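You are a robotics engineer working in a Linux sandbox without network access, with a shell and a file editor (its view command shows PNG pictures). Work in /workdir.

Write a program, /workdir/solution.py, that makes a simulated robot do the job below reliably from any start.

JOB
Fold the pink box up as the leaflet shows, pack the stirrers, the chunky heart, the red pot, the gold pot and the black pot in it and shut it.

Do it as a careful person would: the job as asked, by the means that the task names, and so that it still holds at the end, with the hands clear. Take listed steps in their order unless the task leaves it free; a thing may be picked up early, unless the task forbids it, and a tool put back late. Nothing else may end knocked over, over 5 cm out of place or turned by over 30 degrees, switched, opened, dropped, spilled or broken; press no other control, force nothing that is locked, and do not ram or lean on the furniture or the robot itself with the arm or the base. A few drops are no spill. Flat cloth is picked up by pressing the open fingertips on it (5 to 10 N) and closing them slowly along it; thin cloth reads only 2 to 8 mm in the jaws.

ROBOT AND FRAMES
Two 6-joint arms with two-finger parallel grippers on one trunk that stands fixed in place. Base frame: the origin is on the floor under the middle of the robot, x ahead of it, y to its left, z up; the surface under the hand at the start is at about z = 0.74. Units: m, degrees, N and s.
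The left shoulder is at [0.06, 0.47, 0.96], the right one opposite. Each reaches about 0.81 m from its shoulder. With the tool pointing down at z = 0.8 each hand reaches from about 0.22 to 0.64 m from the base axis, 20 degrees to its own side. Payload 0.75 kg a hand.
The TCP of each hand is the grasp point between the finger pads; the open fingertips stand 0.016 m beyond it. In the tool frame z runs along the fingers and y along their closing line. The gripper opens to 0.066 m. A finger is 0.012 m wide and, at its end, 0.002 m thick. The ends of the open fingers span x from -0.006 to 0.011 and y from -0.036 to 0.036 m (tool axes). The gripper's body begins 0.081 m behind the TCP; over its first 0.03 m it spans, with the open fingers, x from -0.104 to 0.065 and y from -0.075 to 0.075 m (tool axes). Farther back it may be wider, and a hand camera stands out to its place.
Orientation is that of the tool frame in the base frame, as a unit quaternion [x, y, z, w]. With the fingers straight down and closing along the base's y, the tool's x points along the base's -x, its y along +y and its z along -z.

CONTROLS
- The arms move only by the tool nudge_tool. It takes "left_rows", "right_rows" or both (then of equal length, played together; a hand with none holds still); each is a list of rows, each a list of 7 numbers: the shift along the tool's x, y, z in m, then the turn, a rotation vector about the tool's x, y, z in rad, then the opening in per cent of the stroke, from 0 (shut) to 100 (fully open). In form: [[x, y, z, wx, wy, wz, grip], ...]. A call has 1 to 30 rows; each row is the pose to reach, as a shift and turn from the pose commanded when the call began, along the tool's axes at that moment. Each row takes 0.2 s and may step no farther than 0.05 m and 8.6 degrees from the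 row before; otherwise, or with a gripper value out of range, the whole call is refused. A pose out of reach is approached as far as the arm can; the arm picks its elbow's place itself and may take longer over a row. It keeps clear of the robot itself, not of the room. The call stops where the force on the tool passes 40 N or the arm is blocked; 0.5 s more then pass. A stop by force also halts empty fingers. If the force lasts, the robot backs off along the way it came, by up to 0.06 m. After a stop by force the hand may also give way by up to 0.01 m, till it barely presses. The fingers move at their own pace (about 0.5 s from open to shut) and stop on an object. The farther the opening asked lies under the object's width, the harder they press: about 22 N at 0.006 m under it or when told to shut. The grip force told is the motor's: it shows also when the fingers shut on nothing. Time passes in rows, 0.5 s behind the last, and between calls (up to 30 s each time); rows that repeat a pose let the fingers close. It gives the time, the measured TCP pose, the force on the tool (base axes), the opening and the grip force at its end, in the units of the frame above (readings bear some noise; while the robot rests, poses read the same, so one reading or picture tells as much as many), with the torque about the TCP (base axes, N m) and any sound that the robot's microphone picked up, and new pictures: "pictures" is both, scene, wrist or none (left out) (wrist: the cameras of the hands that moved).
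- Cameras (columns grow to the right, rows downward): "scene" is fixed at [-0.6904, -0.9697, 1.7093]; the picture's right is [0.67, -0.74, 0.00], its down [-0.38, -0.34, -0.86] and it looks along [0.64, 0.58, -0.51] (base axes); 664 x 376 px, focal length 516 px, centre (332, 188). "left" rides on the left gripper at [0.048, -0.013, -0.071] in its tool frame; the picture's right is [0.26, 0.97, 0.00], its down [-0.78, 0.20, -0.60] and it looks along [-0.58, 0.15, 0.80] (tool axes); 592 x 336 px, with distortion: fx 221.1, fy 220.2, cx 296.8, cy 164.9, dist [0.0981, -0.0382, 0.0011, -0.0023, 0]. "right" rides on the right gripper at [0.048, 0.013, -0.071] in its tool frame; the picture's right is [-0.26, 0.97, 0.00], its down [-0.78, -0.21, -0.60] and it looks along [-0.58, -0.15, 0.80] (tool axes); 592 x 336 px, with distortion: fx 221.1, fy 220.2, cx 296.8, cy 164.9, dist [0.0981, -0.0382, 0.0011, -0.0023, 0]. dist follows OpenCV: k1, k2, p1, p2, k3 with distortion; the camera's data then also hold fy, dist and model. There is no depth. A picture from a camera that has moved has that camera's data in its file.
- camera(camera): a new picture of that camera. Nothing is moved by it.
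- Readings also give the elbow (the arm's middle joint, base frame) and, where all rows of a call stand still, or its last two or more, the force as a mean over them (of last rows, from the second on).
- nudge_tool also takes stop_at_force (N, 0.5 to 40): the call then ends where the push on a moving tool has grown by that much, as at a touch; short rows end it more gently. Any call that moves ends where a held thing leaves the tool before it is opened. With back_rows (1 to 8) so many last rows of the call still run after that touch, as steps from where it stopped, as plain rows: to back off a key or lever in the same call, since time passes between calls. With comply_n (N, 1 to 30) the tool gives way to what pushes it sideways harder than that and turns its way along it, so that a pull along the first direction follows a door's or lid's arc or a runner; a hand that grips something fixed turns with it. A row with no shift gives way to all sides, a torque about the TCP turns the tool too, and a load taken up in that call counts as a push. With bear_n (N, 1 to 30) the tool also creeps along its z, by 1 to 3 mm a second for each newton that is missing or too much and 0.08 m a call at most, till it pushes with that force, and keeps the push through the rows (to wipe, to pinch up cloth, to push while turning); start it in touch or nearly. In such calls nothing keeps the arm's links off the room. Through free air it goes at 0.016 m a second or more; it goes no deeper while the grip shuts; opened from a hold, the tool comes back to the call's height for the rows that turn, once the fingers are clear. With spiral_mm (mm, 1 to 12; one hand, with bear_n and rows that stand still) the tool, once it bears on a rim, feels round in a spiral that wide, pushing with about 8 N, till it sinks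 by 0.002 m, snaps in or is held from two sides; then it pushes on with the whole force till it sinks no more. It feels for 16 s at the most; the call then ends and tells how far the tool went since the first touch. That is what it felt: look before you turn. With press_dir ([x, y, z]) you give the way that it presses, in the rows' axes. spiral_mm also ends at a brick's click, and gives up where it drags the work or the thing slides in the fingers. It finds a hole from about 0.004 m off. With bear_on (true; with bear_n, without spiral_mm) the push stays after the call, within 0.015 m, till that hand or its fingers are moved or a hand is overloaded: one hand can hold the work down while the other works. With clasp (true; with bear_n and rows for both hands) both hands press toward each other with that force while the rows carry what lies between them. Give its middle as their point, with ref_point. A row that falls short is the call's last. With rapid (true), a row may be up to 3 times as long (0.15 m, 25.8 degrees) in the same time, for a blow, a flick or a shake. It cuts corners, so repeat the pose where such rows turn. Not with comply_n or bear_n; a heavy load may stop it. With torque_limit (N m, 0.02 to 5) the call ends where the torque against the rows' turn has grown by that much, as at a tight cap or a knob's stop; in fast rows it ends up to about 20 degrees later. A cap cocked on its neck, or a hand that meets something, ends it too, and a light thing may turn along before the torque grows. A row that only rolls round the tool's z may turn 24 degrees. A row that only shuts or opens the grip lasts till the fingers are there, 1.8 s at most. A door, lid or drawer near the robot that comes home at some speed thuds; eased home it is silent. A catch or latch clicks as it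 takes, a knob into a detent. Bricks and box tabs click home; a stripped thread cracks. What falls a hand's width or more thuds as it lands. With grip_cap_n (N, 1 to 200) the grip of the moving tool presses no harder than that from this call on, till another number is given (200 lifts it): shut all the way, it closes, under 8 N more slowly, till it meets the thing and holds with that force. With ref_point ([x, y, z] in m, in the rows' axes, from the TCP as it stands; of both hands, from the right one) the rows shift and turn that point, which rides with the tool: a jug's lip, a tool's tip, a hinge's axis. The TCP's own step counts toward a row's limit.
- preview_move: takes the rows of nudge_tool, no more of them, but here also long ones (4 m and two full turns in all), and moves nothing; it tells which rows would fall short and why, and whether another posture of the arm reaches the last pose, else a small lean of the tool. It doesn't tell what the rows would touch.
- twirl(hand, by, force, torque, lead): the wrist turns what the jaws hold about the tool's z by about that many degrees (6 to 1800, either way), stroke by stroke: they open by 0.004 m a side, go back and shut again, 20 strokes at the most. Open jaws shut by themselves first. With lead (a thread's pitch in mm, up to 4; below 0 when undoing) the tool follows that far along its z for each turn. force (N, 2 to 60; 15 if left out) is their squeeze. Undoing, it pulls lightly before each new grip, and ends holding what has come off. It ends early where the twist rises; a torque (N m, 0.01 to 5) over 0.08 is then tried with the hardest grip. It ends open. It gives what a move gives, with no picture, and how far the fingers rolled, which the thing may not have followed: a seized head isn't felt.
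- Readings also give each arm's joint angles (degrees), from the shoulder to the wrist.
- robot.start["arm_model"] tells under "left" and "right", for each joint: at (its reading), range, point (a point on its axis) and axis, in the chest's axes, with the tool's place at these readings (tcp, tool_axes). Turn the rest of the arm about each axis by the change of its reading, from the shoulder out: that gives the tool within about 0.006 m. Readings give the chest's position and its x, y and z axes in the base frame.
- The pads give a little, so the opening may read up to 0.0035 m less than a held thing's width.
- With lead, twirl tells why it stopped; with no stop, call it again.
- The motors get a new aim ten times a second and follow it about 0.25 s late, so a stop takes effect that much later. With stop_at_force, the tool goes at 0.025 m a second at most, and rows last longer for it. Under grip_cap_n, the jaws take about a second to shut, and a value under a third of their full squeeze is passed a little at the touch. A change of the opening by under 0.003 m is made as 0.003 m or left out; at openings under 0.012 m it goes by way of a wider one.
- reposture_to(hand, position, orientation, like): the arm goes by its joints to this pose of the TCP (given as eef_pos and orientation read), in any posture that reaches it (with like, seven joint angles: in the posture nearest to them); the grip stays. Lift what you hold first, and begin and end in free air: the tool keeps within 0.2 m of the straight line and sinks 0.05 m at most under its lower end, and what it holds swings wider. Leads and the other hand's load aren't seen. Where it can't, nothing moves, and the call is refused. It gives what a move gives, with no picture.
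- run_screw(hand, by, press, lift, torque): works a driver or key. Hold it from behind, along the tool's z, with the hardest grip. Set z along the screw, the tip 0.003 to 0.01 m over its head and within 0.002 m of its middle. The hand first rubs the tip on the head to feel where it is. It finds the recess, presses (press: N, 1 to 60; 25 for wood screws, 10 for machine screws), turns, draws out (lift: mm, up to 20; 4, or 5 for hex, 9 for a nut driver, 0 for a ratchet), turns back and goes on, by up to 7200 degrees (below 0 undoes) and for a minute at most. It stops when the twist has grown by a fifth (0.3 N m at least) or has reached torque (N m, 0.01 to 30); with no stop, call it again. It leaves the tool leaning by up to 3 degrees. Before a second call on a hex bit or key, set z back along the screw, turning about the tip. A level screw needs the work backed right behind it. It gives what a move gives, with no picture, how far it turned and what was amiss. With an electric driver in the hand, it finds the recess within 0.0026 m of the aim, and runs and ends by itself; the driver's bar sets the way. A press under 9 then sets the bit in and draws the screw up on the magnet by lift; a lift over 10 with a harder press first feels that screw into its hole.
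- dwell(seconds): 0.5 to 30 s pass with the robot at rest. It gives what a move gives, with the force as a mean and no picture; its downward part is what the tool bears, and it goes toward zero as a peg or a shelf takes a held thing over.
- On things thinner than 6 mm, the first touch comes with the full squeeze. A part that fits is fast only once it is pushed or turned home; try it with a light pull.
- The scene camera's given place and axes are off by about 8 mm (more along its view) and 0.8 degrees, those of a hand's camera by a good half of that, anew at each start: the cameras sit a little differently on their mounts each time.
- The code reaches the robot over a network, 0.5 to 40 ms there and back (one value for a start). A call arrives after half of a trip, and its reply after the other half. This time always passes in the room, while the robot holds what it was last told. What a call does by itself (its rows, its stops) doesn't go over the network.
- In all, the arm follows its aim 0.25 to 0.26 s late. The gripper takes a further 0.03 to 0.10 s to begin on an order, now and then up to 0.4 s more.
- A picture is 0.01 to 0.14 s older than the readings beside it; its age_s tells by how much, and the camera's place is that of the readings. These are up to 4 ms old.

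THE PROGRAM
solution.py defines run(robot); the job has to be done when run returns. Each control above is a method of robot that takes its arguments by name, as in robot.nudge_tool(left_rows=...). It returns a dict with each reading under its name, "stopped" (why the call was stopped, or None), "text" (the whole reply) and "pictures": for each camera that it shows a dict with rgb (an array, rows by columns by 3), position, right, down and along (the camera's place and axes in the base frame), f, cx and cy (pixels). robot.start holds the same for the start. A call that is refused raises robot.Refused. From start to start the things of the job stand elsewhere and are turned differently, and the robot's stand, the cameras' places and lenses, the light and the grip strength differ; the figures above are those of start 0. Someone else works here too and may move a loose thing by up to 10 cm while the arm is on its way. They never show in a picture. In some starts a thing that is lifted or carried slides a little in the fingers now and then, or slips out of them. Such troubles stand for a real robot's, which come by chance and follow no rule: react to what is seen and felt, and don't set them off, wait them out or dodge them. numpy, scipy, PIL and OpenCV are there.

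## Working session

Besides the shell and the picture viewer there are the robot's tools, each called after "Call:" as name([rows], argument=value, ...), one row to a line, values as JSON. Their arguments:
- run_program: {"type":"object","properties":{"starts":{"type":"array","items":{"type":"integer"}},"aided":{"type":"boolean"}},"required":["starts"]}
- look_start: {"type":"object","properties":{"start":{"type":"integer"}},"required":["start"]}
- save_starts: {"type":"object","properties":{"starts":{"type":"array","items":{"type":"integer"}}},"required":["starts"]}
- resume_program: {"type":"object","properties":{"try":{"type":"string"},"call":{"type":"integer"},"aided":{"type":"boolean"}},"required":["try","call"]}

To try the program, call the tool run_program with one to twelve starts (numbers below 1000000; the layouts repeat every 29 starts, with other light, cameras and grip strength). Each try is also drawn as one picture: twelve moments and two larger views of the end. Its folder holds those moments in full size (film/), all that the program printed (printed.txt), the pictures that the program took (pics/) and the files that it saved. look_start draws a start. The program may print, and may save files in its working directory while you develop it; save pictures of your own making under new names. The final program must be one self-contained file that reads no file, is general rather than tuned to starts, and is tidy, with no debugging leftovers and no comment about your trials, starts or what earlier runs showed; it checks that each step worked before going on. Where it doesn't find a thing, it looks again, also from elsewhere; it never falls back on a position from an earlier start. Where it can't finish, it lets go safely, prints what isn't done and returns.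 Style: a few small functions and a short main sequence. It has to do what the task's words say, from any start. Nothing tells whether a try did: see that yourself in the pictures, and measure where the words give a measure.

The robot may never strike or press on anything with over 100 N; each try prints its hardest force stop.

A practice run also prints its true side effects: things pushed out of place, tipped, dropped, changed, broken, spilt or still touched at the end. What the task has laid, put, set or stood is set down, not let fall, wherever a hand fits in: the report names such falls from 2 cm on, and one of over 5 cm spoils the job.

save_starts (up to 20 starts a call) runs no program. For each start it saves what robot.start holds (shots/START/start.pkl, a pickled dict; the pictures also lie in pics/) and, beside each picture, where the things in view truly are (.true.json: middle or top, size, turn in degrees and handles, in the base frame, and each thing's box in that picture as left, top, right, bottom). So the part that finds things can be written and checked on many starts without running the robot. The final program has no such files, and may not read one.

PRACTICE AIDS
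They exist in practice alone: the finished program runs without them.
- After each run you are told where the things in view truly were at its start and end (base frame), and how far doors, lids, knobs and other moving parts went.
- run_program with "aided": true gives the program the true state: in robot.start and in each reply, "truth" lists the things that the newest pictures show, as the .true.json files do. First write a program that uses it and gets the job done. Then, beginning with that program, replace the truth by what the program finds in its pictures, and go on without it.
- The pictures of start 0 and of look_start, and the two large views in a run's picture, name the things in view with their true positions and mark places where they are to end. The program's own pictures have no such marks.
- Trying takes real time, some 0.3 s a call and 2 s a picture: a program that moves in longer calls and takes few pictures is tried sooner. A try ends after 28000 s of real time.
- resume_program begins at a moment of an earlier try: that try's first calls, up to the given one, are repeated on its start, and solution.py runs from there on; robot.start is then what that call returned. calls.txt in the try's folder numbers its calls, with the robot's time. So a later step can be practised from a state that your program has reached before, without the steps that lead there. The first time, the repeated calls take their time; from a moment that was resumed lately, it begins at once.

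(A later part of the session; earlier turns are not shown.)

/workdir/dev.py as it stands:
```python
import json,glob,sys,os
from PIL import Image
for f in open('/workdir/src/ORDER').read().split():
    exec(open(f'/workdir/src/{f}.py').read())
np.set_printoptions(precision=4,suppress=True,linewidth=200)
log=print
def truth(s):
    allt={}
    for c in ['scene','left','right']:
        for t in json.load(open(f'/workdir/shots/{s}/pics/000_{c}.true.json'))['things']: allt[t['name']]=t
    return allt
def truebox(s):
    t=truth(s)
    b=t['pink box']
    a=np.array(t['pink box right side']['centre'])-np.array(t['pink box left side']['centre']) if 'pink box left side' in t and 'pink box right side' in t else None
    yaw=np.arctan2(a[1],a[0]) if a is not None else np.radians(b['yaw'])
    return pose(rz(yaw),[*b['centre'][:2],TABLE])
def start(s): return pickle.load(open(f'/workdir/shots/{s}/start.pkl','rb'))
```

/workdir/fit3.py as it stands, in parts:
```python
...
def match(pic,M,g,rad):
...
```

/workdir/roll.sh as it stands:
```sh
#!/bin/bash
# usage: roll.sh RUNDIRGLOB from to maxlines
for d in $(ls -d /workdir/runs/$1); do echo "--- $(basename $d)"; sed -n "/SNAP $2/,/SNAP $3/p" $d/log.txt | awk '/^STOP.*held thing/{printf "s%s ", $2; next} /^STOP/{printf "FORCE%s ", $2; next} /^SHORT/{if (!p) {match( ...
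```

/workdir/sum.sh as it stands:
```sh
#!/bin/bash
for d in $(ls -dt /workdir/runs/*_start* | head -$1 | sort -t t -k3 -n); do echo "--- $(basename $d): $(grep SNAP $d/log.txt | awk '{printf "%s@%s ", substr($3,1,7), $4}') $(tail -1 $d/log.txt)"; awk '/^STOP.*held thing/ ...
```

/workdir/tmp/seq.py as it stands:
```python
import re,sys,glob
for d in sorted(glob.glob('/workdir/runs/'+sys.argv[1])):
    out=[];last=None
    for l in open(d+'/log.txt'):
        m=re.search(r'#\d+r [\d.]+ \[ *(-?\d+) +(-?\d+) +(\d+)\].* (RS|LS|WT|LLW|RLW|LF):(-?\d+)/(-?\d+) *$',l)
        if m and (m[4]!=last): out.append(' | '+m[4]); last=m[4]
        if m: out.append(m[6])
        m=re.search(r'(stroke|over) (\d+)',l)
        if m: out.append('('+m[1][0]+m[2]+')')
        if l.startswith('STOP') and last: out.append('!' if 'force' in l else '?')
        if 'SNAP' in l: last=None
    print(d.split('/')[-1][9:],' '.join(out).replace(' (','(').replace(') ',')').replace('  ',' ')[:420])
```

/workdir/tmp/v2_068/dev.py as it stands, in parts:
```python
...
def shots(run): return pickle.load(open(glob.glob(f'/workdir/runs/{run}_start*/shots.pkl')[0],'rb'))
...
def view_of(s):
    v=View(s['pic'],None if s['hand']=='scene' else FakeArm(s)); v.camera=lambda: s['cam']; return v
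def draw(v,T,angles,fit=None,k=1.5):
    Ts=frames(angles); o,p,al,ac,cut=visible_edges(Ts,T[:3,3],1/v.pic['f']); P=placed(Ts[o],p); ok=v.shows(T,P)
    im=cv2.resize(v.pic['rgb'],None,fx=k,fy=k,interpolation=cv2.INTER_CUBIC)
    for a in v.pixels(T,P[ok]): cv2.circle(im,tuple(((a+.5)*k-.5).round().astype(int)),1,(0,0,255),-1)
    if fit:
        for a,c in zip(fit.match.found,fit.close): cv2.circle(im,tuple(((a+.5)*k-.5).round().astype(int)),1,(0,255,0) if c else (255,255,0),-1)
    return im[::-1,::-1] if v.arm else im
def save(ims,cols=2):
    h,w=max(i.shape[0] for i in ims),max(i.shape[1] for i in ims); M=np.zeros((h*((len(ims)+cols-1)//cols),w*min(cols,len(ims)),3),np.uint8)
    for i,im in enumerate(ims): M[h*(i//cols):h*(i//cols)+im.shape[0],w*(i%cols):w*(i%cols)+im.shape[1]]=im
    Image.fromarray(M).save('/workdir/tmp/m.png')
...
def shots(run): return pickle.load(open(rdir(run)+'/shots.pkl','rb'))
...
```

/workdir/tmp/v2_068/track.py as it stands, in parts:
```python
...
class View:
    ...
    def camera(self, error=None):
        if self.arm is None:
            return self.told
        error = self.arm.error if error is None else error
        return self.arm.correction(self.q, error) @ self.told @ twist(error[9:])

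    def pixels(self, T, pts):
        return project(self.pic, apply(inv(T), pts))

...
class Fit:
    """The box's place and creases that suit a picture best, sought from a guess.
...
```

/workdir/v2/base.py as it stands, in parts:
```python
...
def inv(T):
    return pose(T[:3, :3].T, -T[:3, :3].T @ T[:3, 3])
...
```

Call:
run_program(starts=[4,5,9,12,16,17], aided=true)

```text
start 4: the program ran to its end; ended at 1459 s after 750 calls; force stops 0; side effects: none; picture: runs/074_start4/film.png
truly, at the start (base frame, m): pink box middle [0.428, -0.074, 0.741], turned -180.0 degrees; stirrers middle [0.353, 0.224, 0.748], turned 93.0 degrees; pink box inside top [0.428, -0.076, 0.743], turned -180.0 degrees; chunky heart middle [0.371, 0.36, 0.749], turned 138.0 degrees; red pot middle [0.527, 0.258, 0.755], turned 6.0 degrees; gold pot middle [0.601, 0.267, 0.755], turned 123.0 degrees; black pot middle [0.541, 0.185, 0.755], turned -5.0 degrees; pink box right front ear middle [0.306, 0.038, 0.741], turned to -0.0 degrees (shut 90.0, open 0.0); pink box right side middle [0.306, -0.075, 0.741], turned to 0.0 degrees (shut 90.0, open 0.0); pink box front wall middle [0.428, 0.038, 0.741], turned to -0.0 degrees (shut 90.0, open 0.0); pink box wall top middle [0.428, 0.067, 0.741], turned to -0.0 degrees (shut 90.0, open 0.0); pink box inner wall middle [0.428, 0.095, 0.741], turned to -0.0 degrees (shut 90.0, open 0.0); pink box right back ear middle [0.306, -0.186, 0.741], turned to 0.0 degrees (shut 90.0, open 0.0); pink box back wall middle [0.428, -0.187, 0.741], turned to -0.0 degrees (shut 90.0, open 0.0); pink box left front ear middle [0.55, 0.038, 0.741], turned to -0.0 degrees (shut 90.0, open 0.0); pink box left side middle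 [0.55, -0.074, 0.741], turned to 0.0 degrees (shut 90.0, open 0.0)
truly, at the end (base frame, m): pink box middle [0.368, -0.068, 0.741], turned -180.0 degrees; stirrers middle [0.314, -0.064, 0.751], turned -105.0 degrees; pink box inside top [0.368, -0.07, 0.743], turned -180.0 degrees; chunky heart middle [0.407, -0.107, 0.752], turned -15.0 degrees; red pot middle [0.351, -0.118, 0.758], turned 6.0 degrees; gold pot middle [0.407, -0.029, 0.758], turned 46.0 degrees; black pot middle [0.362, -0.065, 0.758], turned -25.0 degrees; pink box lid flap middle [0.37, -0.326, 0.889], turned to 58.4 degrees (shut 90.0, open 0.0); pink box right lid wing middle [0.278, -0.254, 0.838], turned to 89.9 degrees (shut 90.0, open 0.0); pink box lid middle [0.37, -0.262, 0.82], turned to -0.5 degrees (shut 90.0, open 0.0); pink box left lid wing middle [0.46, -0.252, 0.838], turned to 95.5 degrees (shut 90.0, open 0.0); pink box back wall middle [0.369, -0.175, 0.757], turned to 36.5 degrees (shut 90.0, open 0.0); pink box right back ear middle [0.301, -0.153, 0.767], turned to 87.7 degrees (shut 90.0, open 0.0); pink box left back ear middle [0.437, -0.152, 0.767], turned to 86.8 degrees (shut 90.0, open 0.0); pink box wall top middle [0.368, 0.015, 0.792], turned to 92.5 degrees (shut 90.0, open 0.0); pink box right front ear middle [0.3, 0.015, 0.767], turned to 89.6 degrees (shut 90.0, open 0.0)
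truly, parts that move: pink box right front ear turns from 90 (shut) to 0 (open) degrees: -0 at the start, -1.3 to 147.3 on the way, 89.6 at the end; pink box right side turns from 90 (shut) to 0 (open) degrees: 0 at the start, 0 to 131.3 on the way, 89.5 at the end; pink box front wall turns from 90 (shut) to 0 (open) degrees: -0 at the start, -1.7 to 91.1 on the way, 89.4 at the end; pink box wall top turns from 90 (shut) to 0 (open) degrees: -0 at the start, -0.1 to 93.1 on the way, 92.5 at the end; pink box inner wall turns from 90 (shut) to 0 (open) degrees: -0 at the start, -1.1 to 109.8 on the way, 86.7 at the end; pink box right back ear turns from 90 (shut) to 0 (open) degrees: 0 at the start, -1.3 to 148 on the way, 87.7 at the end; pink box back wall turns from 90 (shut) to 0 (open) degrees: -0 at the start, -1.4 to 36.5 on the way, 36.5 at the end; pink box left front ear turns from 90 (shut) to 0 (open) degrees: -0 at the start, -11.3 to 145.7 on the way, 89.6 at the end
 LID_VIEW, {name: box.angles.get(name, 0) for name in ("back wall", "lid")})
  File "solution.py", line 729, in look
    raise Trouble("the box is not found")
<run_path>.Trouble: the box is not found

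start 5: the program ran to its end; ended at 1448 s after 739 calls; force stops 0; side effects: none; picture: runs/074_start5/film.png
truly, at the start (base frame, m): pink box middle [0.396, -0.075, 0.741], turned 148.0 degrees; stirrers middle [0.395, 0.352, 0.748], turned -92.0 degrees; pink box inside top [0.395, -0.077, 0.743], turned 148.0 degrees; chunky heart middle [0.443, 0.194, 0.749], turned -50.0 degrees; red pot middle [0.322, 0.194, 0.755], turned 56.0 degrees; gold pot middle [0.28, 0.343, 0.755], turned 98.0 degrees; black pot middle [0.545, 0.132, 0.755], turned -78.0 degrees; pink box right side middle [0.292, -0.011, 0.741], turned to 0.0 degrees (shut 90.0, open 0.0); pink box front wall middle [0.455, 0.021, 0.741], turned to -0.0 degrees (shut 90.0, open 0.0); pink box right front ear middle [0.351, 0.084, 0.741], turned to -0.0 degrees (shut 90.0, open 0.0); pink box wall top middle [0.47, 0.045, 0.741], turned to -0.0 degrees (shut 90.0, open 0.0); pink box back wall middle [0.338, -0.171, 0.741], turned to -0.0 degrees (shut 90.0, open 0.0); pink box right back ear middle [0.234, -0.107, 0.741], turned to 0.0 degrees (shut 90.0, open 0.0); pink box inner wall middle [0.485, 0.069, 0.741], turned to -0.0 degrees (shut 90.0, open 0.0); pink box left side middle [0.5, -0.139, 0.741], turned to 0.0 degrees (shut 90.0, open 0.0); pink box left front ear middle [0.559, -0.043, 0.741], turned to -0.0 degrees (shut 90.0, open 0.0)
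truly, at the end (base frame, m): pink box middle [0.38, -0.068, 0.741], turned -179.0 degrees; pink box back wall middle [0.382, -0.156, 0.767], turned to 87.7 degrees (shut 90.0, open 0.0); pink box lid middle [0.38, -0.075, 0.789], turned to 94.6 degrees (shut 90.0, open 0.0); pink box right lid wing middle [0.288, -0.074, 0.769], turned to 91.3 degrees (shut 90.0, open 0.0); pink box wall top middle [0.378, 0.015, 0.793], turned to 89.6 degrees (shut 90.0, open 0.0); pink box right side middle [0.283, -0.07, 0.767], turned to 89.7 degrees (shut 90.0, open 0.0); pink box front wall middle [0.378, 0.019, 0.767], turned to 89.5 degrees (shut 90.0, open 0.0); pink box inner wall middle [0.378, 0.012, 0.767], turned to 90.1 degrees (shut 90.0, open 0.0); pink box left side middle [0.477, -0.066, 0.767], turned to 89.7 degrees (shut 90.0, open 0.0)
truly, parts that move: pink box right side turns from 90 (shut) to 0 (open) degrees: 0 at the start, 0 to 132.7 on the way, 89.7 at the end; pink box front wall turns from 90 (shut) to 0 (open) degrees: -0 at the start, -2.6 to 91.1 on the way, 89.5 at the end; pink box right front ear turns from 90 (shut) to 0 (open) degrees: -0 at the start, -0.9 to 147.7 on the way, 89.6 at the end; pink box wall top turns from 90 (shut) to 0 (open) degrees: -0 at the start, -0.1 to 92.3 on the way, 89.6 at the end; pink box back wall turns from 90 (shut) to 0 (open) degrees: -0 at the start, -0.2 to 90.5 on the way, 87.7 at the end; pink box right back ear turns from 90 (shut) to 0 (open) degrees: 0 at the start, -1 to 147.8 on the way, 89.5 at the end; pink box inner wall turns from 90 (shut) to 0 (open) degrees: -0 at the start, -0.8 to 110.1 on the way, 90.1 at the end; pink box left side turns from 90 (shut) to 0 (open) degrees: 0 at the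 start, 0 to 142.5 on the way, 89.7 at the end
ended

start 9: the program ran to its end; ended at 1355 s after 693 calls; force stops 1, the hardest at 40 N; side effects: none; picture: runs/074_start9/film.png
truly, at the start (base frame, m): pink box middle [0.447, -0.141, 0.741], turned 158.0 degrees; stirrers middle [0.477, 0.207, 0.748], turned 13.0 degrees; pink box inside top [0.446, -0.142, 0.743], turned 158.0 degrees; chunky heart middle [0.331, 0.122, 0.749], turned -47.0 degrees; red pot middle [0.543, 0.114, 0.755], turned 64.0 degrees; gold pot middle [0.345, 0.326, 0.755], turned 81.0 degrees; black pot middle [0.653, 0.201, 0.755], turned -97.0 degrees; pink box right side middle [0.333, -0.094, 0.741], turned to 0.0 degrees (shut 90.0, open 0.0); pink box right front ear middle [0.376, 0.01, 0.741], turned to -0.0 degrees (shut 90.0, open 0.0); pink box right back ear middle [0.291, -0.198, 0.741], turned to 0.0 degrees (shut 90.0, open 0.0); pink box front wall middle [0.489, -0.037, 0.741], turned to -0.0 degrees (shut 90.0, open 0.0); pink box wall top middle [0.5, -0.01, 0.741], turned to -0.0 degrees (shut 90.0, open 0.0); pink box back wall middle [0.404, -0.245, 0.741], turned to -0.0 degrees (shut 90.0, open 0.0); pink box inner wall middle [0.511, 0.016, 0.741], turned to -0.0 degrees (shut 90.0, open 0.0); pink box right lid wing middle [0.259, -0.304, 0.741], turned to 0.0 degrees (shut 90.0, open 0.0); pink box left side middle [0.56, -0.187, 0.741], turned to 0.0 degrees (shut 90.0, open 0.0)
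truly, at the end (base frame, m): pink box middle [0.372, -0.067, 0.741], turned -179.0 degrees; stirrers middle [0.317, -0.064, 0.751], turned -105.0 degrees; pink box inside top [0.372, -0.068, 0.743], turned -179.0 degrees; chunky heart middle [0.423, -0.097, 0.752], turned 78.0 degrees; red pot middle [0.352, -0.115, 0.758], turned 50.0 degrees; gold pot middle [0.408, -0.019, 0.758], turned 97.0 degrees; black pot middle [0.363, -0.065, 0.758], turned -116.0 degrees; pink box lid flap middle [0.376, -0.326, 0.887], turned to 58.2 degrees (shut 90.0, open 0.0); pink box right lid wing middle [0.283, -0.254, 0.837], turned to 89.7 degrees (shut 90.0, open 0.0); pink box lid middle [0.375, -0.261, 0.819], turned to -0.6 degrees (shut 90.0, open 0.0); pink box left lid wing middle [0.466, -0.251, 0.837], turned to 94.0 degrees (shut 90.0, open 0.0); pink box back wall middle [0.374, -0.174, 0.757], turned to 36.0 degrees (shut 90.0, open 0.0); pink box right back ear middle [0.305, -0.152, 0.767], turned to 87.8 degrees (shut 90.0, open 0.0); pink box left back ear middle [0.441, -0.15, 0.767], turned to 86.0 degrees (shut 90.0, open 0.0); pink box wall top middle [0.37, 0.017, 0.792], turned to 93.2 degrees (shut 90.0, open 0.0); pink box right front ear middle [0.303, 0.016, 0.767], turned to 89.6 degrees (shut 90.0, open 0.0)
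truly, parts that move: pink box right side turns from 90 (shut) to 0 (open) degrees: 0 at the start, 0 to 130 on the way, 89.6 at the end; pink box right front ear turns from 90 (shut) to 0 (open) degrees: -0 at the start, -0.5 to 146.9 on the way, 89.6 at the end; pink box right back ear turns from 90 (shut) to 0 (open) degrees: 0 at the start, -0.6 to 148.2 on the way, 87.8 at the end; pink box front wall turns from 90 (shut) to 0 (open) degrees: -0 at the start, -2 to 91.6 on the way, 89.5 at the end; pink box wall top turns from 90 (shut) to 0 (open) degrees: -0 at the start, -0.1 to 93.8 on the way, 93.2 at the end; pink box back wall turns from 90 (shut) to 0 (open) degrees: -0 at the start, -0.4 to 36 on the way, 36 at the end; pink box inner wall turns from 90 (shut) to 0 (open) degrees: -0 at the start, -0.9 to 109.5 on the way, 86 at the end; pink box right lid wing turns from 90 (shut) to 0 (open) degrees: 0 at the start, 0 to 155.1 on the way, 89.7 at the end
 LID_VIEW, {name: box.angles.get(name, 0) for name in ("back wall", "lid")})
  File "solution.py", line 729, in look
    raise Trouble("the box is not found")
<run_path>.Trouble: the box is not found

start 12: the program ran to its end; ended at 1383 s after 705 calls; force stops 1, the hardest at 40 N; side effects: none; picture: runs/074_start12/film.png
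truly, at the start (base frame, m): pink box middle [0.416, -0.146, 0.741], turned -162.0 degrees; stirrers middle [0.558, 0.147, 0.748], turned -102.0 degrees; pink box inside top [0.416, -0.148, 0.743], turned -162.0 degrees; chunky heart middle [0.297, 0.311, 0.749], turned 22.0 degrees; red pot middle [0.332, 0.107, 0.755], turned -100.0 degrees; gold pot middle [0.457, 0.299, 0.755], turned -162.0 degrees; black pot middle [0.416, 0.12, 0.755], turned -158.0 degrees; pink box front wall middle [0.381, -0.039, 0.741], turned to -0.0 degrees (shut 90.0, open 0.0); pink box wall top middle [0.372, -0.012, 0.741], turned to -0.0 degrees (shut 90.0, open 0.0); pink box right front ear middle [0.265, -0.077, 0.741], turned to -0.0 degrees (shut 90.0, open 0.0); pink box inner wall middle [0.363, 0.015, 0.741], turned to -0.0 degrees (shut 90.0, open 0.0); pink box right side middle [0.3, -0.184, 0.741], turned to 0.0 degrees (shut 90.0, open 0.0); pink box left front ear middle [0.497, -0.001, 0.741], turned to -0.0 degrees (shut 90.0, open 0.0); pink box left side middle [0.532, -0.108, 0.741], turned to 0.0 degrees (shut 90.0, open 0.0); pink box back wall middle [0.45, -0.253, 0.741], turned to -0.0 degrees (shut 90.0, open 0.0); pink box right back ear middle [0.334, -0.29, 0.741], turned to 0.0 degrees (shut 90.0, open 0.0)
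truly, at the end (base frame, m): pink box middle [0.376, -0.073, 0.741], turned 179.0 degrees; stirrers middle [0.321, -0.063, 0.751], turned -106.0 degrees; pink box inside top [0.376, -0.075, 0.743], turned 179.0 degrees; chunky heart middle [0.416, -0.112, 0.752], turned -105.0 degrees; red pot middle [0.358, -0.121, 0.758], turned -176.0 degrees; gold pot middle [0.414, -0.03, 0.758], turned 78.0 degrees; black pot middle [0.369, -0.07, 0.758], turned -168.0 degrees; pink box lid flap middle [0.37, -0.331, 0.888], turned to 58.9 degrees (shut 90.0, open 0.0); pink box right lid wing middle [0.279, -0.256, 0.837], turned to 89.0 degrees (shut 90.0, open 0.0); pink box lid middle [0.371, -0.267, 0.819], turned to -0.6 degrees (shut 90.0, open 0.0); pink box left lid wing middle [0.462, -0.26, 0.837], turned to 95.2 degrees (shut 90.0, open 0.0); pink box back wall middle [0.373, -0.18, 0.757], turned to 36.3 degrees (shut 90.0, open 0.0); pink box right back ear middle [0.305, -0.156, 0.767], turned to 87.3 degrees (shut 90.0, open 0.0); pink box left back ear middle [0.442, -0.159, 0.767], turned to 86.5 degrees (shut 90.0, open 0.0); pink box wall top middle [0.377, 0.011, 0.792], turned to 92.5 degrees (shut 90.0, open 0.0); pink box right front ear middle [0.31, 0.012, 0.767], turned to 89.6 degrees (shut 90.0, open 0.0)
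truly, parts that move: pink box front wall turns from 90 (shut) to 0 (open) degrees: -0 at the start, -1 to 90.9 on the way, 89.4 at the end; pink box wall top turns from 90 (shut) to 0 (open) degrees: -0 at the start, -0.1 to 93 on the way, 92.5 at the end; pink box right front ear turns from 90 (shut) to 0 (open) degrees: -0 at the start, -1.4 to 147.2 on the way, 89.6 at the end; pink box inner wall turns from 90 (shut) to 0 (open) degrees: -0 at the start, -1 to 109.6 on the way, 86.7 at the end; pink box right side turns from 90 (shut) to 0 (open) degrees: 0 at the start, 0 to 132.2 on the way, 89.5 at the end; pink box left front ear turns from 90 (shut) to 0 (open) degrees: -0 at the start, -11.6 to 147.1 on the way, 89.6 at the end; pink box left side turns from 90 (shut) to 0 (open) degrees: 0 at the start, 0 to 140.2 on the way, 89.5 at the end; pink box back wall turns from 90 (shut) to 0 (open) degrees: -0 at the start, -1.2 to 36.5 on the way, 36.3 at the end
 LID_VIEW, {name: box.angles.get(name, 0) for name in ("back wall", "lid")})
  File "solution.py", line 729, in look
    raise Trouble("the box is not found")
<run_path>.Trouble: the box is not found

start 16: the program ran to its end; ended at 1318 s after 673 calls; force stops 0; side effects: none; picture: runs/074_start16/film.png
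truly, at the start (base frame, m): pink box middle [0.366, -0.132, 0.741], turned 168.0 degrees; stirrers middle [0.503, 0.084, 0.748], turned -69.0 degrees; pink box inside top [0.366, -0.134, 0.743], turned 168.0 degrees; chunky heart middle [0.359, 0.142, 0.749], turned 98.0 degrees; red pot middle [0.337, 0.29, 0.755], turned -30.0 degrees; gold pot middle [0.413, 0.312, 0.755], turned -179.0 degrees; black pot middle [0.47, 0.315, 0.755], turned 169.0 degrees; pink box front wall middle [0.39, -0.023, 0.741], turned to -0.0 degrees (shut 90.0, open 0.0); pink box wall top middle [0.396, 0.006, 0.741], turned to -0.0 degrees (shut 90.0, open 0.0); pink box right front ear middle [0.27, 0.003, 0.741], turned to -0.0 degrees (shut 90.0, open 0.0); pink box right side middle [0.247, -0.107, 0.741], turned to 0.0 degrees (shut 90.0, open 0.0); pink box inner wall middle [0.402, 0.033, 0.741], turned to -0.0 degrees (shut 90.0, open 0.0); pink box left front ear middle [0.509, -0.048, 0.741], turned to -0.0 degrees (shut 90.0, open 0.0); pink box left side middle [0.486, -0.158, 0.741], turned to 0.0 degrees (shut 90.0, open 0.0); pink box back wall middle [0.343, -0.242, 0.741], turned to -0.0 degrees (shut 90.0, open 0.0); pink box right back ear middle [0.223, -0.216, 0.741], turned to 0.0 degrees (shut 90.0, open 0.0)
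truly, at the end (base frame, m): pink box middle [0.374, -0.073, 0.741], turned 179.0 degrees; stirrers middle [0.319, -0.069, 0.751], turned -105.0 degrees; pink box inside top [0.374, -0.075, 0.743], turned 179.0 degrees; chunky heart middle [0.428, -0.108, 0.752], turned 163.0 degrees; red pot middle [0.337, 0.29, 0.755], turned -30.0 degrees; gold pot middle [0.413, 0.312, 0.755], turned -179.0 degrees; pink box lid flap middle [0.37, -0.334, 0.885], turned to 58.7 degrees (shut 90.0, open 0.0); pink box right lid wing middle [0.279, -0.258, 0.836], turned to 89.9 degrees (shut 90.0, open 0.0); pink box lid middle [0.371, -0.268, 0.818], turned to -0.6 degrees (shut 90.0, open 0.0); pink box left lid wing middle [0.461, -0.261, 0.836], turned to 95.7 degrees (shut 90.0, open 0.0); pink box right back ear middle [0.305, -0.156, 0.767], turned to 87.8 degrees (shut 90.0, open 0.0); pink box back wall middle [0.372, -0.181, 0.756], turned to 35.4 degrees (shut 90.0, open 0.0); pink box left back ear middle [0.441, -0.159, 0.767], turned to 86.8 degrees (shut 90.0, open 0.0); pink box wall top middle [0.375, 0.011, 0.792], turned to 93.2 degrees (shut 90.0, open 0.0); pink box front wall middle [0.375, 0.014, 0.767], turned to 89.5 degrees (shut 90.0, open 0.0); pink box inner wall middle [0.375, 0.007, 0.767], turned to 86.0 degrees (shut 90.0, open 0.0)
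truly, parts that move: pink box front wall turns from 90 (shut) to 0 (open) degrees: -0 at the start, -1.2 to 91 on the way, 89.5 at the end; pink box wall top turns from 90 (shut) to 0 (open) degrees: -0 at the start, -0.1 to 94.1 on the way, 93.2 at the end; pink box right front ear turns from 90 (shut) to 0 (open) degrees: -0 at the start, -0.1 to 147.9 on the way, 89.6 at the end; pink box right side turns from 90 (shut) to 0 (open) degrees: 0 at the start, 0 to 134.1 on the way, 89.6 at the end; pink box inner wall turns from 90 (shut) to 0 (open) degrees: -0 at the start, -0.9 to 109.5 on the way, 86 at the end; pink box left front ear turns from 90 (shut) to 0 (open) degrees: -0 at the start, -14.7 to 144.7 on the way, 89.6 at the end; pink box left side turns from 90 (shut) to 0 (open) degrees: 0 at the start, 0 to 141.7 on the way, 89.6 at the end; pink box back wall turns from 90 (shut) to 0 (open) degrees: -0 at the start, -0.4 to 35.5 on the way, 35.4 at the end
    step(rig, box)
    ~~~~^^^^^^^^^^
  File "solution.py", line 1244, in pack
    raise Trouble(f"the {thing.name} cannot be put in the box")
<run_path>.Trouble: the red pot cannot be put in the box

start 17: the program ran to its end; ended at 1344 s after 690 calls; force stops 1, the hardest at 40 N; side effects: none; picture: runs/074_start17/film.png
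truly, at the start (base frame, m): pink box middle [0.367, -0.12, 0.741], turned 163.0 degrees; stirrers middle [0.55, 0.141, 0.748], turned -103.0 degrees; pink box inside top [0.367, -0.122, 0.743], turned 163.0 degrees; chunky heart middle [0.576, 0.313, 0.749], turned 178.0 degrees; red pot middle [0.38, 0.13, 0.755], turned -117.0 degrees; gold pot middle [0.315, 0.187, 0.755], turned 120.0 degrees; black pot middle [0.475, 0.199, 0.755], turned -55.0 degrees; pink box right side middle [0.25, -0.084, 0.741], turned to 0.0 degrees (shut 90.0, open 0.0); pink box front wall middle [0.4, -0.013, 0.741], turned to -0.0 degrees (shut 90.0, open 0.0); pink box right front ear middle [0.284, 0.023, 0.741], turned to -0.0 degrees (shut 90.0, open 0.0); pink box wall top middle [0.409, 0.015, 0.741], turned to -0.0 degrees (shut 90.0, open 0.0); pink box back wall middle [0.334, -0.227, 0.741], turned to -0.0 degrees (shut 90.0, open 0.0); pink box right back ear middle [0.218, -0.191, 0.741], turned to 0.0 degrees (shut 90.0, open 0.0); pink box inner wall middle [0.417, 0.042, 0.741], turned to -0.0 degrees (shut 90.0, open 0.0); pink box left side middle [0.484, -0.156, 0.741], turned to 0.0 degrees (shut 90.0, open 0.0); pink box left front ear middle [0.517, -0.048, 0.741], turned to -0.0 degrees (shut 90.0, open 0.0)
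truly, at the end (base frame, m): pink box middle [0.363, -0.074, 0.741], turned 179.0 degrees; stirrers middle [0.31, -0.065, 0.751], turned -105.0 degrees; pink box inside top [0.363, -0.075, 0.743], turned 179.0 degrees; chunky heart middle [0.414, -0.109, 0.752], turned 75.0 degrees; red pot middle [0.345, -0.125, 0.758], turned -89.0 degrees; gold pot middle [0.402, -0.034, 0.758], turned 134.0 degrees; black pot middle [0.356, -0.073, 0.758], turned -47.0 degrees; pink box lid flap middle [0.359, -0.331, 0.89], turned to 57.5 degrees (shut 90.0, open 0.0); pink box right lid wing middle [0.268, -0.256, 0.839], turned to 88.8 degrees (shut 90.0, open 0.0); pink box lid middle [0.36, -0.267, 0.821], turned to -0.5 degrees (shut 90.0, open 0.0); pink box left lid wing middle [0.451, -0.259, 0.839], turned to 95.2 degrees (shut 90.0, open 0.0); pink box back wall middle [0.362, -0.181, 0.757], turned to 36.9 degrees (shut 90.0, open 0.0); pink box right back ear middle [0.294, -0.157, 0.767], turned to 87.3 degrees (shut 90.0, open 0.0); pink box left back ear middle [0.43, -0.16, 0.767], turned to 85.9 degrees (shut 90.0, open 0.0); pink box wall top middle [0.364, 0.01, 0.792], turned to 93.3 degrees (shut 90.0, open 0.0); pink box right front ear middle [0.297, 0.011, 0.767], turned to 89.6 degrees (shut 90.0, open 0.0)
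truly, parts that move: pink box right side turns from 90 (shut) to 0 (open) degrees: 0 at the start, 0 to 134.9 on the way, 89.6 at the end; pink box front wall turns from 90 (shut) to 0 (open) degrees: -0 at the start, -0.6 to 91.8 on the way, 89.5 at the end; pink box right front ear turns from 90 (shut) to 0 (open) degrees: -0 at the start, -2.1 to 147.2 on the way, 89.6 at the end; pink box wall top turns from 90 (shut) to 0 (open) degrees: -0 at the start, -0.1 to 94 on the way, 93.3 at the end; pink box back wall turns from 90 (shut) to 0 (open) degrees: -0 at the start, -1.4 to 37 on the way, 36.9 at the end; pink box right back ear turns from 90 (shut) to 0 (open) degrees: 0 at the start, -2 to 147.4 on the way, 87.3 at the end; pink box inner wall turns from 90 (shut) to 0 (open) degrees: -0 at the start, -1.4 to 110.4 on the way, 85.9 at the end; pink box left side turns from 90 (shut) to 0 (open) degrees: 0 at the start, 0 to 134.7 on the way, 89.6 at the end
 LID_VIEW, {name: box.angles.get(name, 0) for name in ("back wall", "lid")})
  File "solution.py", line 729, in look
    raise Trouble("the box is not found")
<run_path>.Trouble: the box is not found
```

```bash
cd /workdir && cp -r v2 tmp/v2_074; ./sum.sh 6 | cut -c1-190; for s in 4 9 12 17 5; do sed -n '/SNAP shut/,/Traceback/p' runs/074_start$s/log.txt | head -3 | cut -c1-100 | tail -2; done; ./roll.sh 074_start16 pack shut 60 | grep -v "^ *File\|~~" | sed -n '14,26p' | cut -c1-110
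```

```text
--- 074_start4: raise_s@28 fold_ea@234 raise_f@298 roll_in@349 crease_@404 raise_b@612 pack@632 shut@738  real 623 cpu 75

<run_path>.Trouble: the box is not found
--- 074_start5: raise_s@28 fold_ea@216 raise_f@280 roll_in@315 crease_@370 raise_b@566 pack@586 shut@704 end@739  real 615 cpu 73

--- 074_start9: raise_s@28 fold_ea@192 raise_f@256 roll_in@291 crease_@346 raise_b@555 pack@575 shut@681  real 597 cpu 75
FORCE117 s149 
<run_path>.Trouble: the box is not found
--- 074_start12: raise_s@28 fold_ea@209 raise_f@273 roll_in@308 crease_@363 raise_b@560 pack@580 shut@693  real 597 cpu 72
FORCE60 s149 s150 
<run_path>.Trouble: the box is not found
--- 074_start16: raise_s@28 fold_ea@199 raise_f@263 roll_in@298 crease_@353 raise_b@559 pack@579  real 569 cpu 72
s183 
<run_path>.Trouble: the red pot cannot be put in the box
--- 074_start17: raise_s@28 fold_ea@191 raise_f@255 roll_in@290 crease_@362 raise_b@555 pack@575 shut@678  real 585 cpu 79
s161 s162 SHORT173(r,(row 3: the arm would meet the robot's body) SHORT175(r,(row 1: the arm would meet the robot's body) FORCE177 s321 s326 
<run_path>.Trouble: the box is not found
[740] #86r 0.33 [371 -72 179] [ 3 -4 -1] BW:26/36 L:0/-0
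[742] #87r 0.35 [373 -72 179] [ 5 -4 -1] BW:37/36 L:-1/-0
[683] #82r 0.49 [368 -25 180] [-4 42 -1] BW:18/36 L:-1/-1
[685] #83r 0.48 [367 -22 180] [-5 45 -1] BW:17/36 L:-1/-1
[695] #85r 0.49 [369 -22 178] [-7 51 -1] BW:17/36 L:-1/-1
[697] #86r 0.48 [370 -22 178] [-6 51 -1] BW:17/36 L:-1/-1
[680] #79r 0.44 [373 -24 178] [10 50 -1] BW:18/37 L:-1/-0
[682] #80r 0.45 [373 -25 178] [10 49 -1] BW:19/37 L:-1/-0
[706] #88r 0.81 [374 -72 181] [-6 -2  0] BW:35/34 L:-1/-1
[708] #89l 0.67 [373 -74 181] [-7 -4  0] 
[608] #62l 0.66 [372 -71 179] [-2 2 0] BW:20/35
[610] #63 chun 0.89 [358 146] (([-1, 4]), 0)
[612] #64 chun 0.94 [358 147] (([-1, 5]), 0)
[615] gripped 0.0467 
[619] put 0.0467 [-7.9 13.5 5 ] 
[623] #65l 0.66 [372 -71 179] [-2 2 0] BW:20/35
[625] #66 chun 0.87 [429 -108] (([1, 0]), 0)
[627] #67l 0.65 [372 -71 179] [-2 2 0] BW:20/35
[629] #68 red 0.91 [334 294] (([-3, 4]), 0)
[631] #69 red 0.09 [339 295] (([2, 5]), 0)
[633] #70l 0.69 [372 -71 179] [-2 2 0] BW:20/35
[635] #71 red 0.91 [334 294] (([-3, 4]), 0)
[637] #72 red 0.10 [339 294] (([2, 4]), 0)
```

```bash
cd /workdir && cat > tmp/a2.py <<'EOF'
exec(open('v2/dev.py').read())
S=shots('074s16'); ims=[]
for i in (68,69):
    s=S[i]; im=s['pic']['rgb']; ims.append(im)
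    v=view_of(s); p=v.pixels(v.camera(),np.array([[0.337,0.29,0.771],[0.337,0.29,0.765]])).astype(int)
    print(p,[im[y,x] for x,y in p])
save(ims)
EOF
python3 tmp/a2.py
```

```text
[[267 113]
 [267 110]] [array([206,  43,  57], dtype=uint8), array([206,  44,  58], dtype=uint8)]
[[298  92]
 [299  86]] [array([201, 101, 101], dtype=uint8), array([203, 108, 106], dtype=uint8)]
```

View /workdir/tmp/m.png

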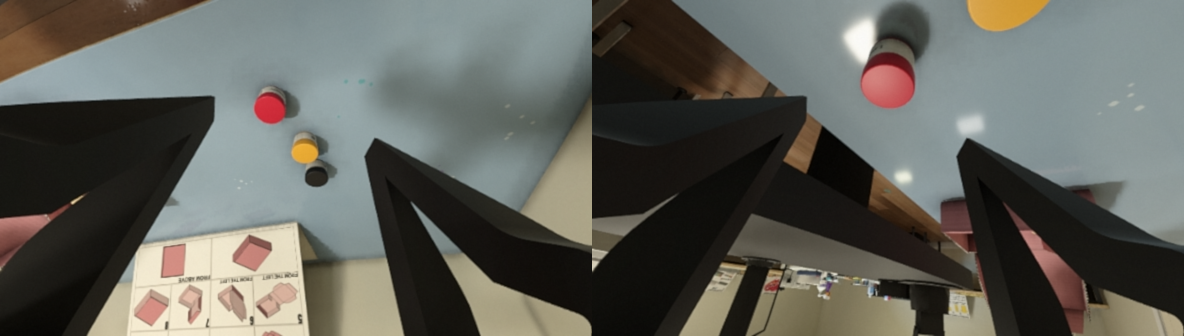

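```bash
cd /workdir && python3 tmp/seq.py '074_*' | cut -c1-330; ./roll.sh 074_start17 raise_sides fold_ears 60 | tail -11 | cut -c1-120; ./roll.sh 074_start4 raise_front roll_inner 20 | cut -c1-100
```

```text
12  | RS 0(s44)26(s44)! 43(o124)70 | LS 0(s36)13(s44)36(o112)65 ? ?(o140)76(o140)83 | RS 69(o127)78 | WT -0(s36)11 | LLW 0(s28)8(s44)34(s12)40(o134)85(o152)96 | RLW 0(s44)28(s44)47(o147)92 | LF 0(s44)29(s44)48(o103)59
16  | LS 0(s20)2(s44)28(s20)43(o124)76 | RS 0(s44)27(s12)37(o114)66(o127)77 | LS 75(o140)? 84 | WT -0(s36)11 | LLW 0(s20)0(s28)9(s44)35(o131)86(o152)96 | RLW 0(s44)29(s20)35(o130)78(o152)95 | LF 0(s44)28(s28)38(o103)59
17  | LS 0(s44)26(s44)45(o126)79 | RS 0(s44)27(s44)46(o127)78 | LS 78 ? ?(o140)81 ! | WT -0(s36)10 | LLW 0(s28)9(s44)36(o132)86(o152)95 | RLW 0(s44)28(s44)48(o147)90 | LF 0(s20)3(s44)31(s12)37(o103)58
4  | RS 0(s36)17(s36)29(s12)34(o110)62 | LS 0(s28)8(s44)31(s12)37(o114)66(o140)83 | RS 62(o127)71(o127)76 | WT -0(s36)10(s36)16 | LLW 0(s20)4(s44)30(o128)81(o152)96 | RLW 0(s28)9(s44)31(s12)36(o131)76(o152)94 | LF 0(s44)26(s44)45(o103)58
5  | RS 0(s44)16(s44)38(o115)66 | LS 0(s36)11(s44)32(s12)37(o115)66(o140)80(o140)85 | RS 65(o127)79 | WT -0(s36)12 | LLW 0(s28)9(s44)34(o131)84(o152)93 | RLW 0(s36)14(s44)36(o131)78(o152)94 | LF 0(s44)29(s36)48(o103)60
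9  | RS 0(s36)16(s44)36(o113)64 | LS 0(s36)14(s44)! 37(o115)67(o140)? 84 | RS 64(o127)77 | WT -0(s36)10 | LLW 0(s28)11(s44)34(o130)83(o152)94 | RLW 0(s28)9(s44)32(s12)37(o132)82(o152)93 | LF 0(s44)26(s44)48(o103)58
[140] #9r 0.88 [414 -187 179] [11 1 0] RS:79/78
[142] #10r 0.87 [414 -186 179] [11 2 0] 
[150] #11r 0.87 [347 -198 180] [11 2 0] 
[152] #12r 0.87 [348 -198 180] [12 2 0] LS:78/78
[157] seat floor 2.9 gap 49.6/50.9 0.4 
s161 s162 [164] over 140 1.0 LS=127 
[169] #13r 0.86 [334 -198 180] [15 2 -1] LS:81/81
[171] #14r 0.88 [331 -198 180] [12 2 -1] 
SHORT173(can: row 3 (row 3: the arm would meet the robot's body) FORCE177 [183] #15r 0.88 [341 -197 180] [12 2 -1] 
[191] #16r 0.88 [360 -200 180] [11 1 0] 
== SNAP fold_ears 191
--- 074_start4
== SNAP raise_front 298
[300] #27r 0.78 [356 -200 179] [0 -4 -1] WT:-1/-0
[305] seat floor 3.0 gap 59.4/58.4 8.4 
[311] stroke 36 5.1 IW=14 WT=27 
[316] #28r 0.81 [356 -205 180] [0 -4 -1] WT:9/10
[321] seat floor 2.9 gap 58.3/57.8 7.5 
[327] stroke 36 5.5 IW=13 WT=35 
[332] #29r 0.81 [358 -210 181] [1 -4 -1] WT:14/16
[338] #30l 0.85 [360 -211 181] [2 -6 -1] 
[340] under [-0.002 -0.1881 0.0036] 
[343] front held FW=91 LFE=96 RFE=94 
[349] #31r 0.80 [359 -210 181] [1 -4 -1] FW:52/51
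== SNAP roll_inner 349
```

```bash
cd /workdir && sed -n '/SNAP shut/,/Traceback/p' runs/074_start4/log.txt | cut -c1-100; cat > tmp/a2.py <<'EOF'
exec(open('v2/dev.py').read())
ims=[]
for run,i in (('074s4',87),('074s5',88)):
    s=shots(run)[i]; v=view_of(s); print({k:round(a) for k,a in s['angles'].items() if 'lid' in k or 'back' in k})
    f=Fit(v,s['place'],s['angles'],['back wall','lid']); print(f.share,f.score,len(f.match.expected))
    ims.append(draw(v,inv(f.frame)@v.camera(),f.angles,k=1))
save(ims)
EOF
python3 tmp/a2.py
```

```text
== SNAP shut 738
[740] #86r 0.33 [371 -72 179] [ 3 -4 -1] BW:26/36 L:0/-0
[742] #87r 0.35 [373 -72 179] [ 5 -4 -1] BW:37/36 L:-1/-0
[744] #88r 0.81 [373 -72 180] [ 5 -4  0] BW:37/36 L:-1/-0
[746] #89r 0.38 [371 -72 179] [ 3 -4 -1] BW:26/36 L:-1/-0
[748] #90r 0.85 [373 -72 180] [ 5 -4  0] BW:37/36 L:-0/-0
[750] #91r 0.38 [373 -71 179] [ 5 -3 -1] BW:27/36 L:-1/-0
Traceback (most recent call last):
{'left back ear': 86, 'right back ear': 89, 'left lid wing': 95, 'right lid wing': 95, 'lid flap': 59, 'back wall': 20}
0.3373860182370821 -89.40165446073931 309
{'left back ear': 84, 'right back ear': 87, 'left lid wing': 93, 'right lid wing': 95, 'lid flap': 61, 'back wall': 20}
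0.8029850746268656 212.49658815036713 315
```

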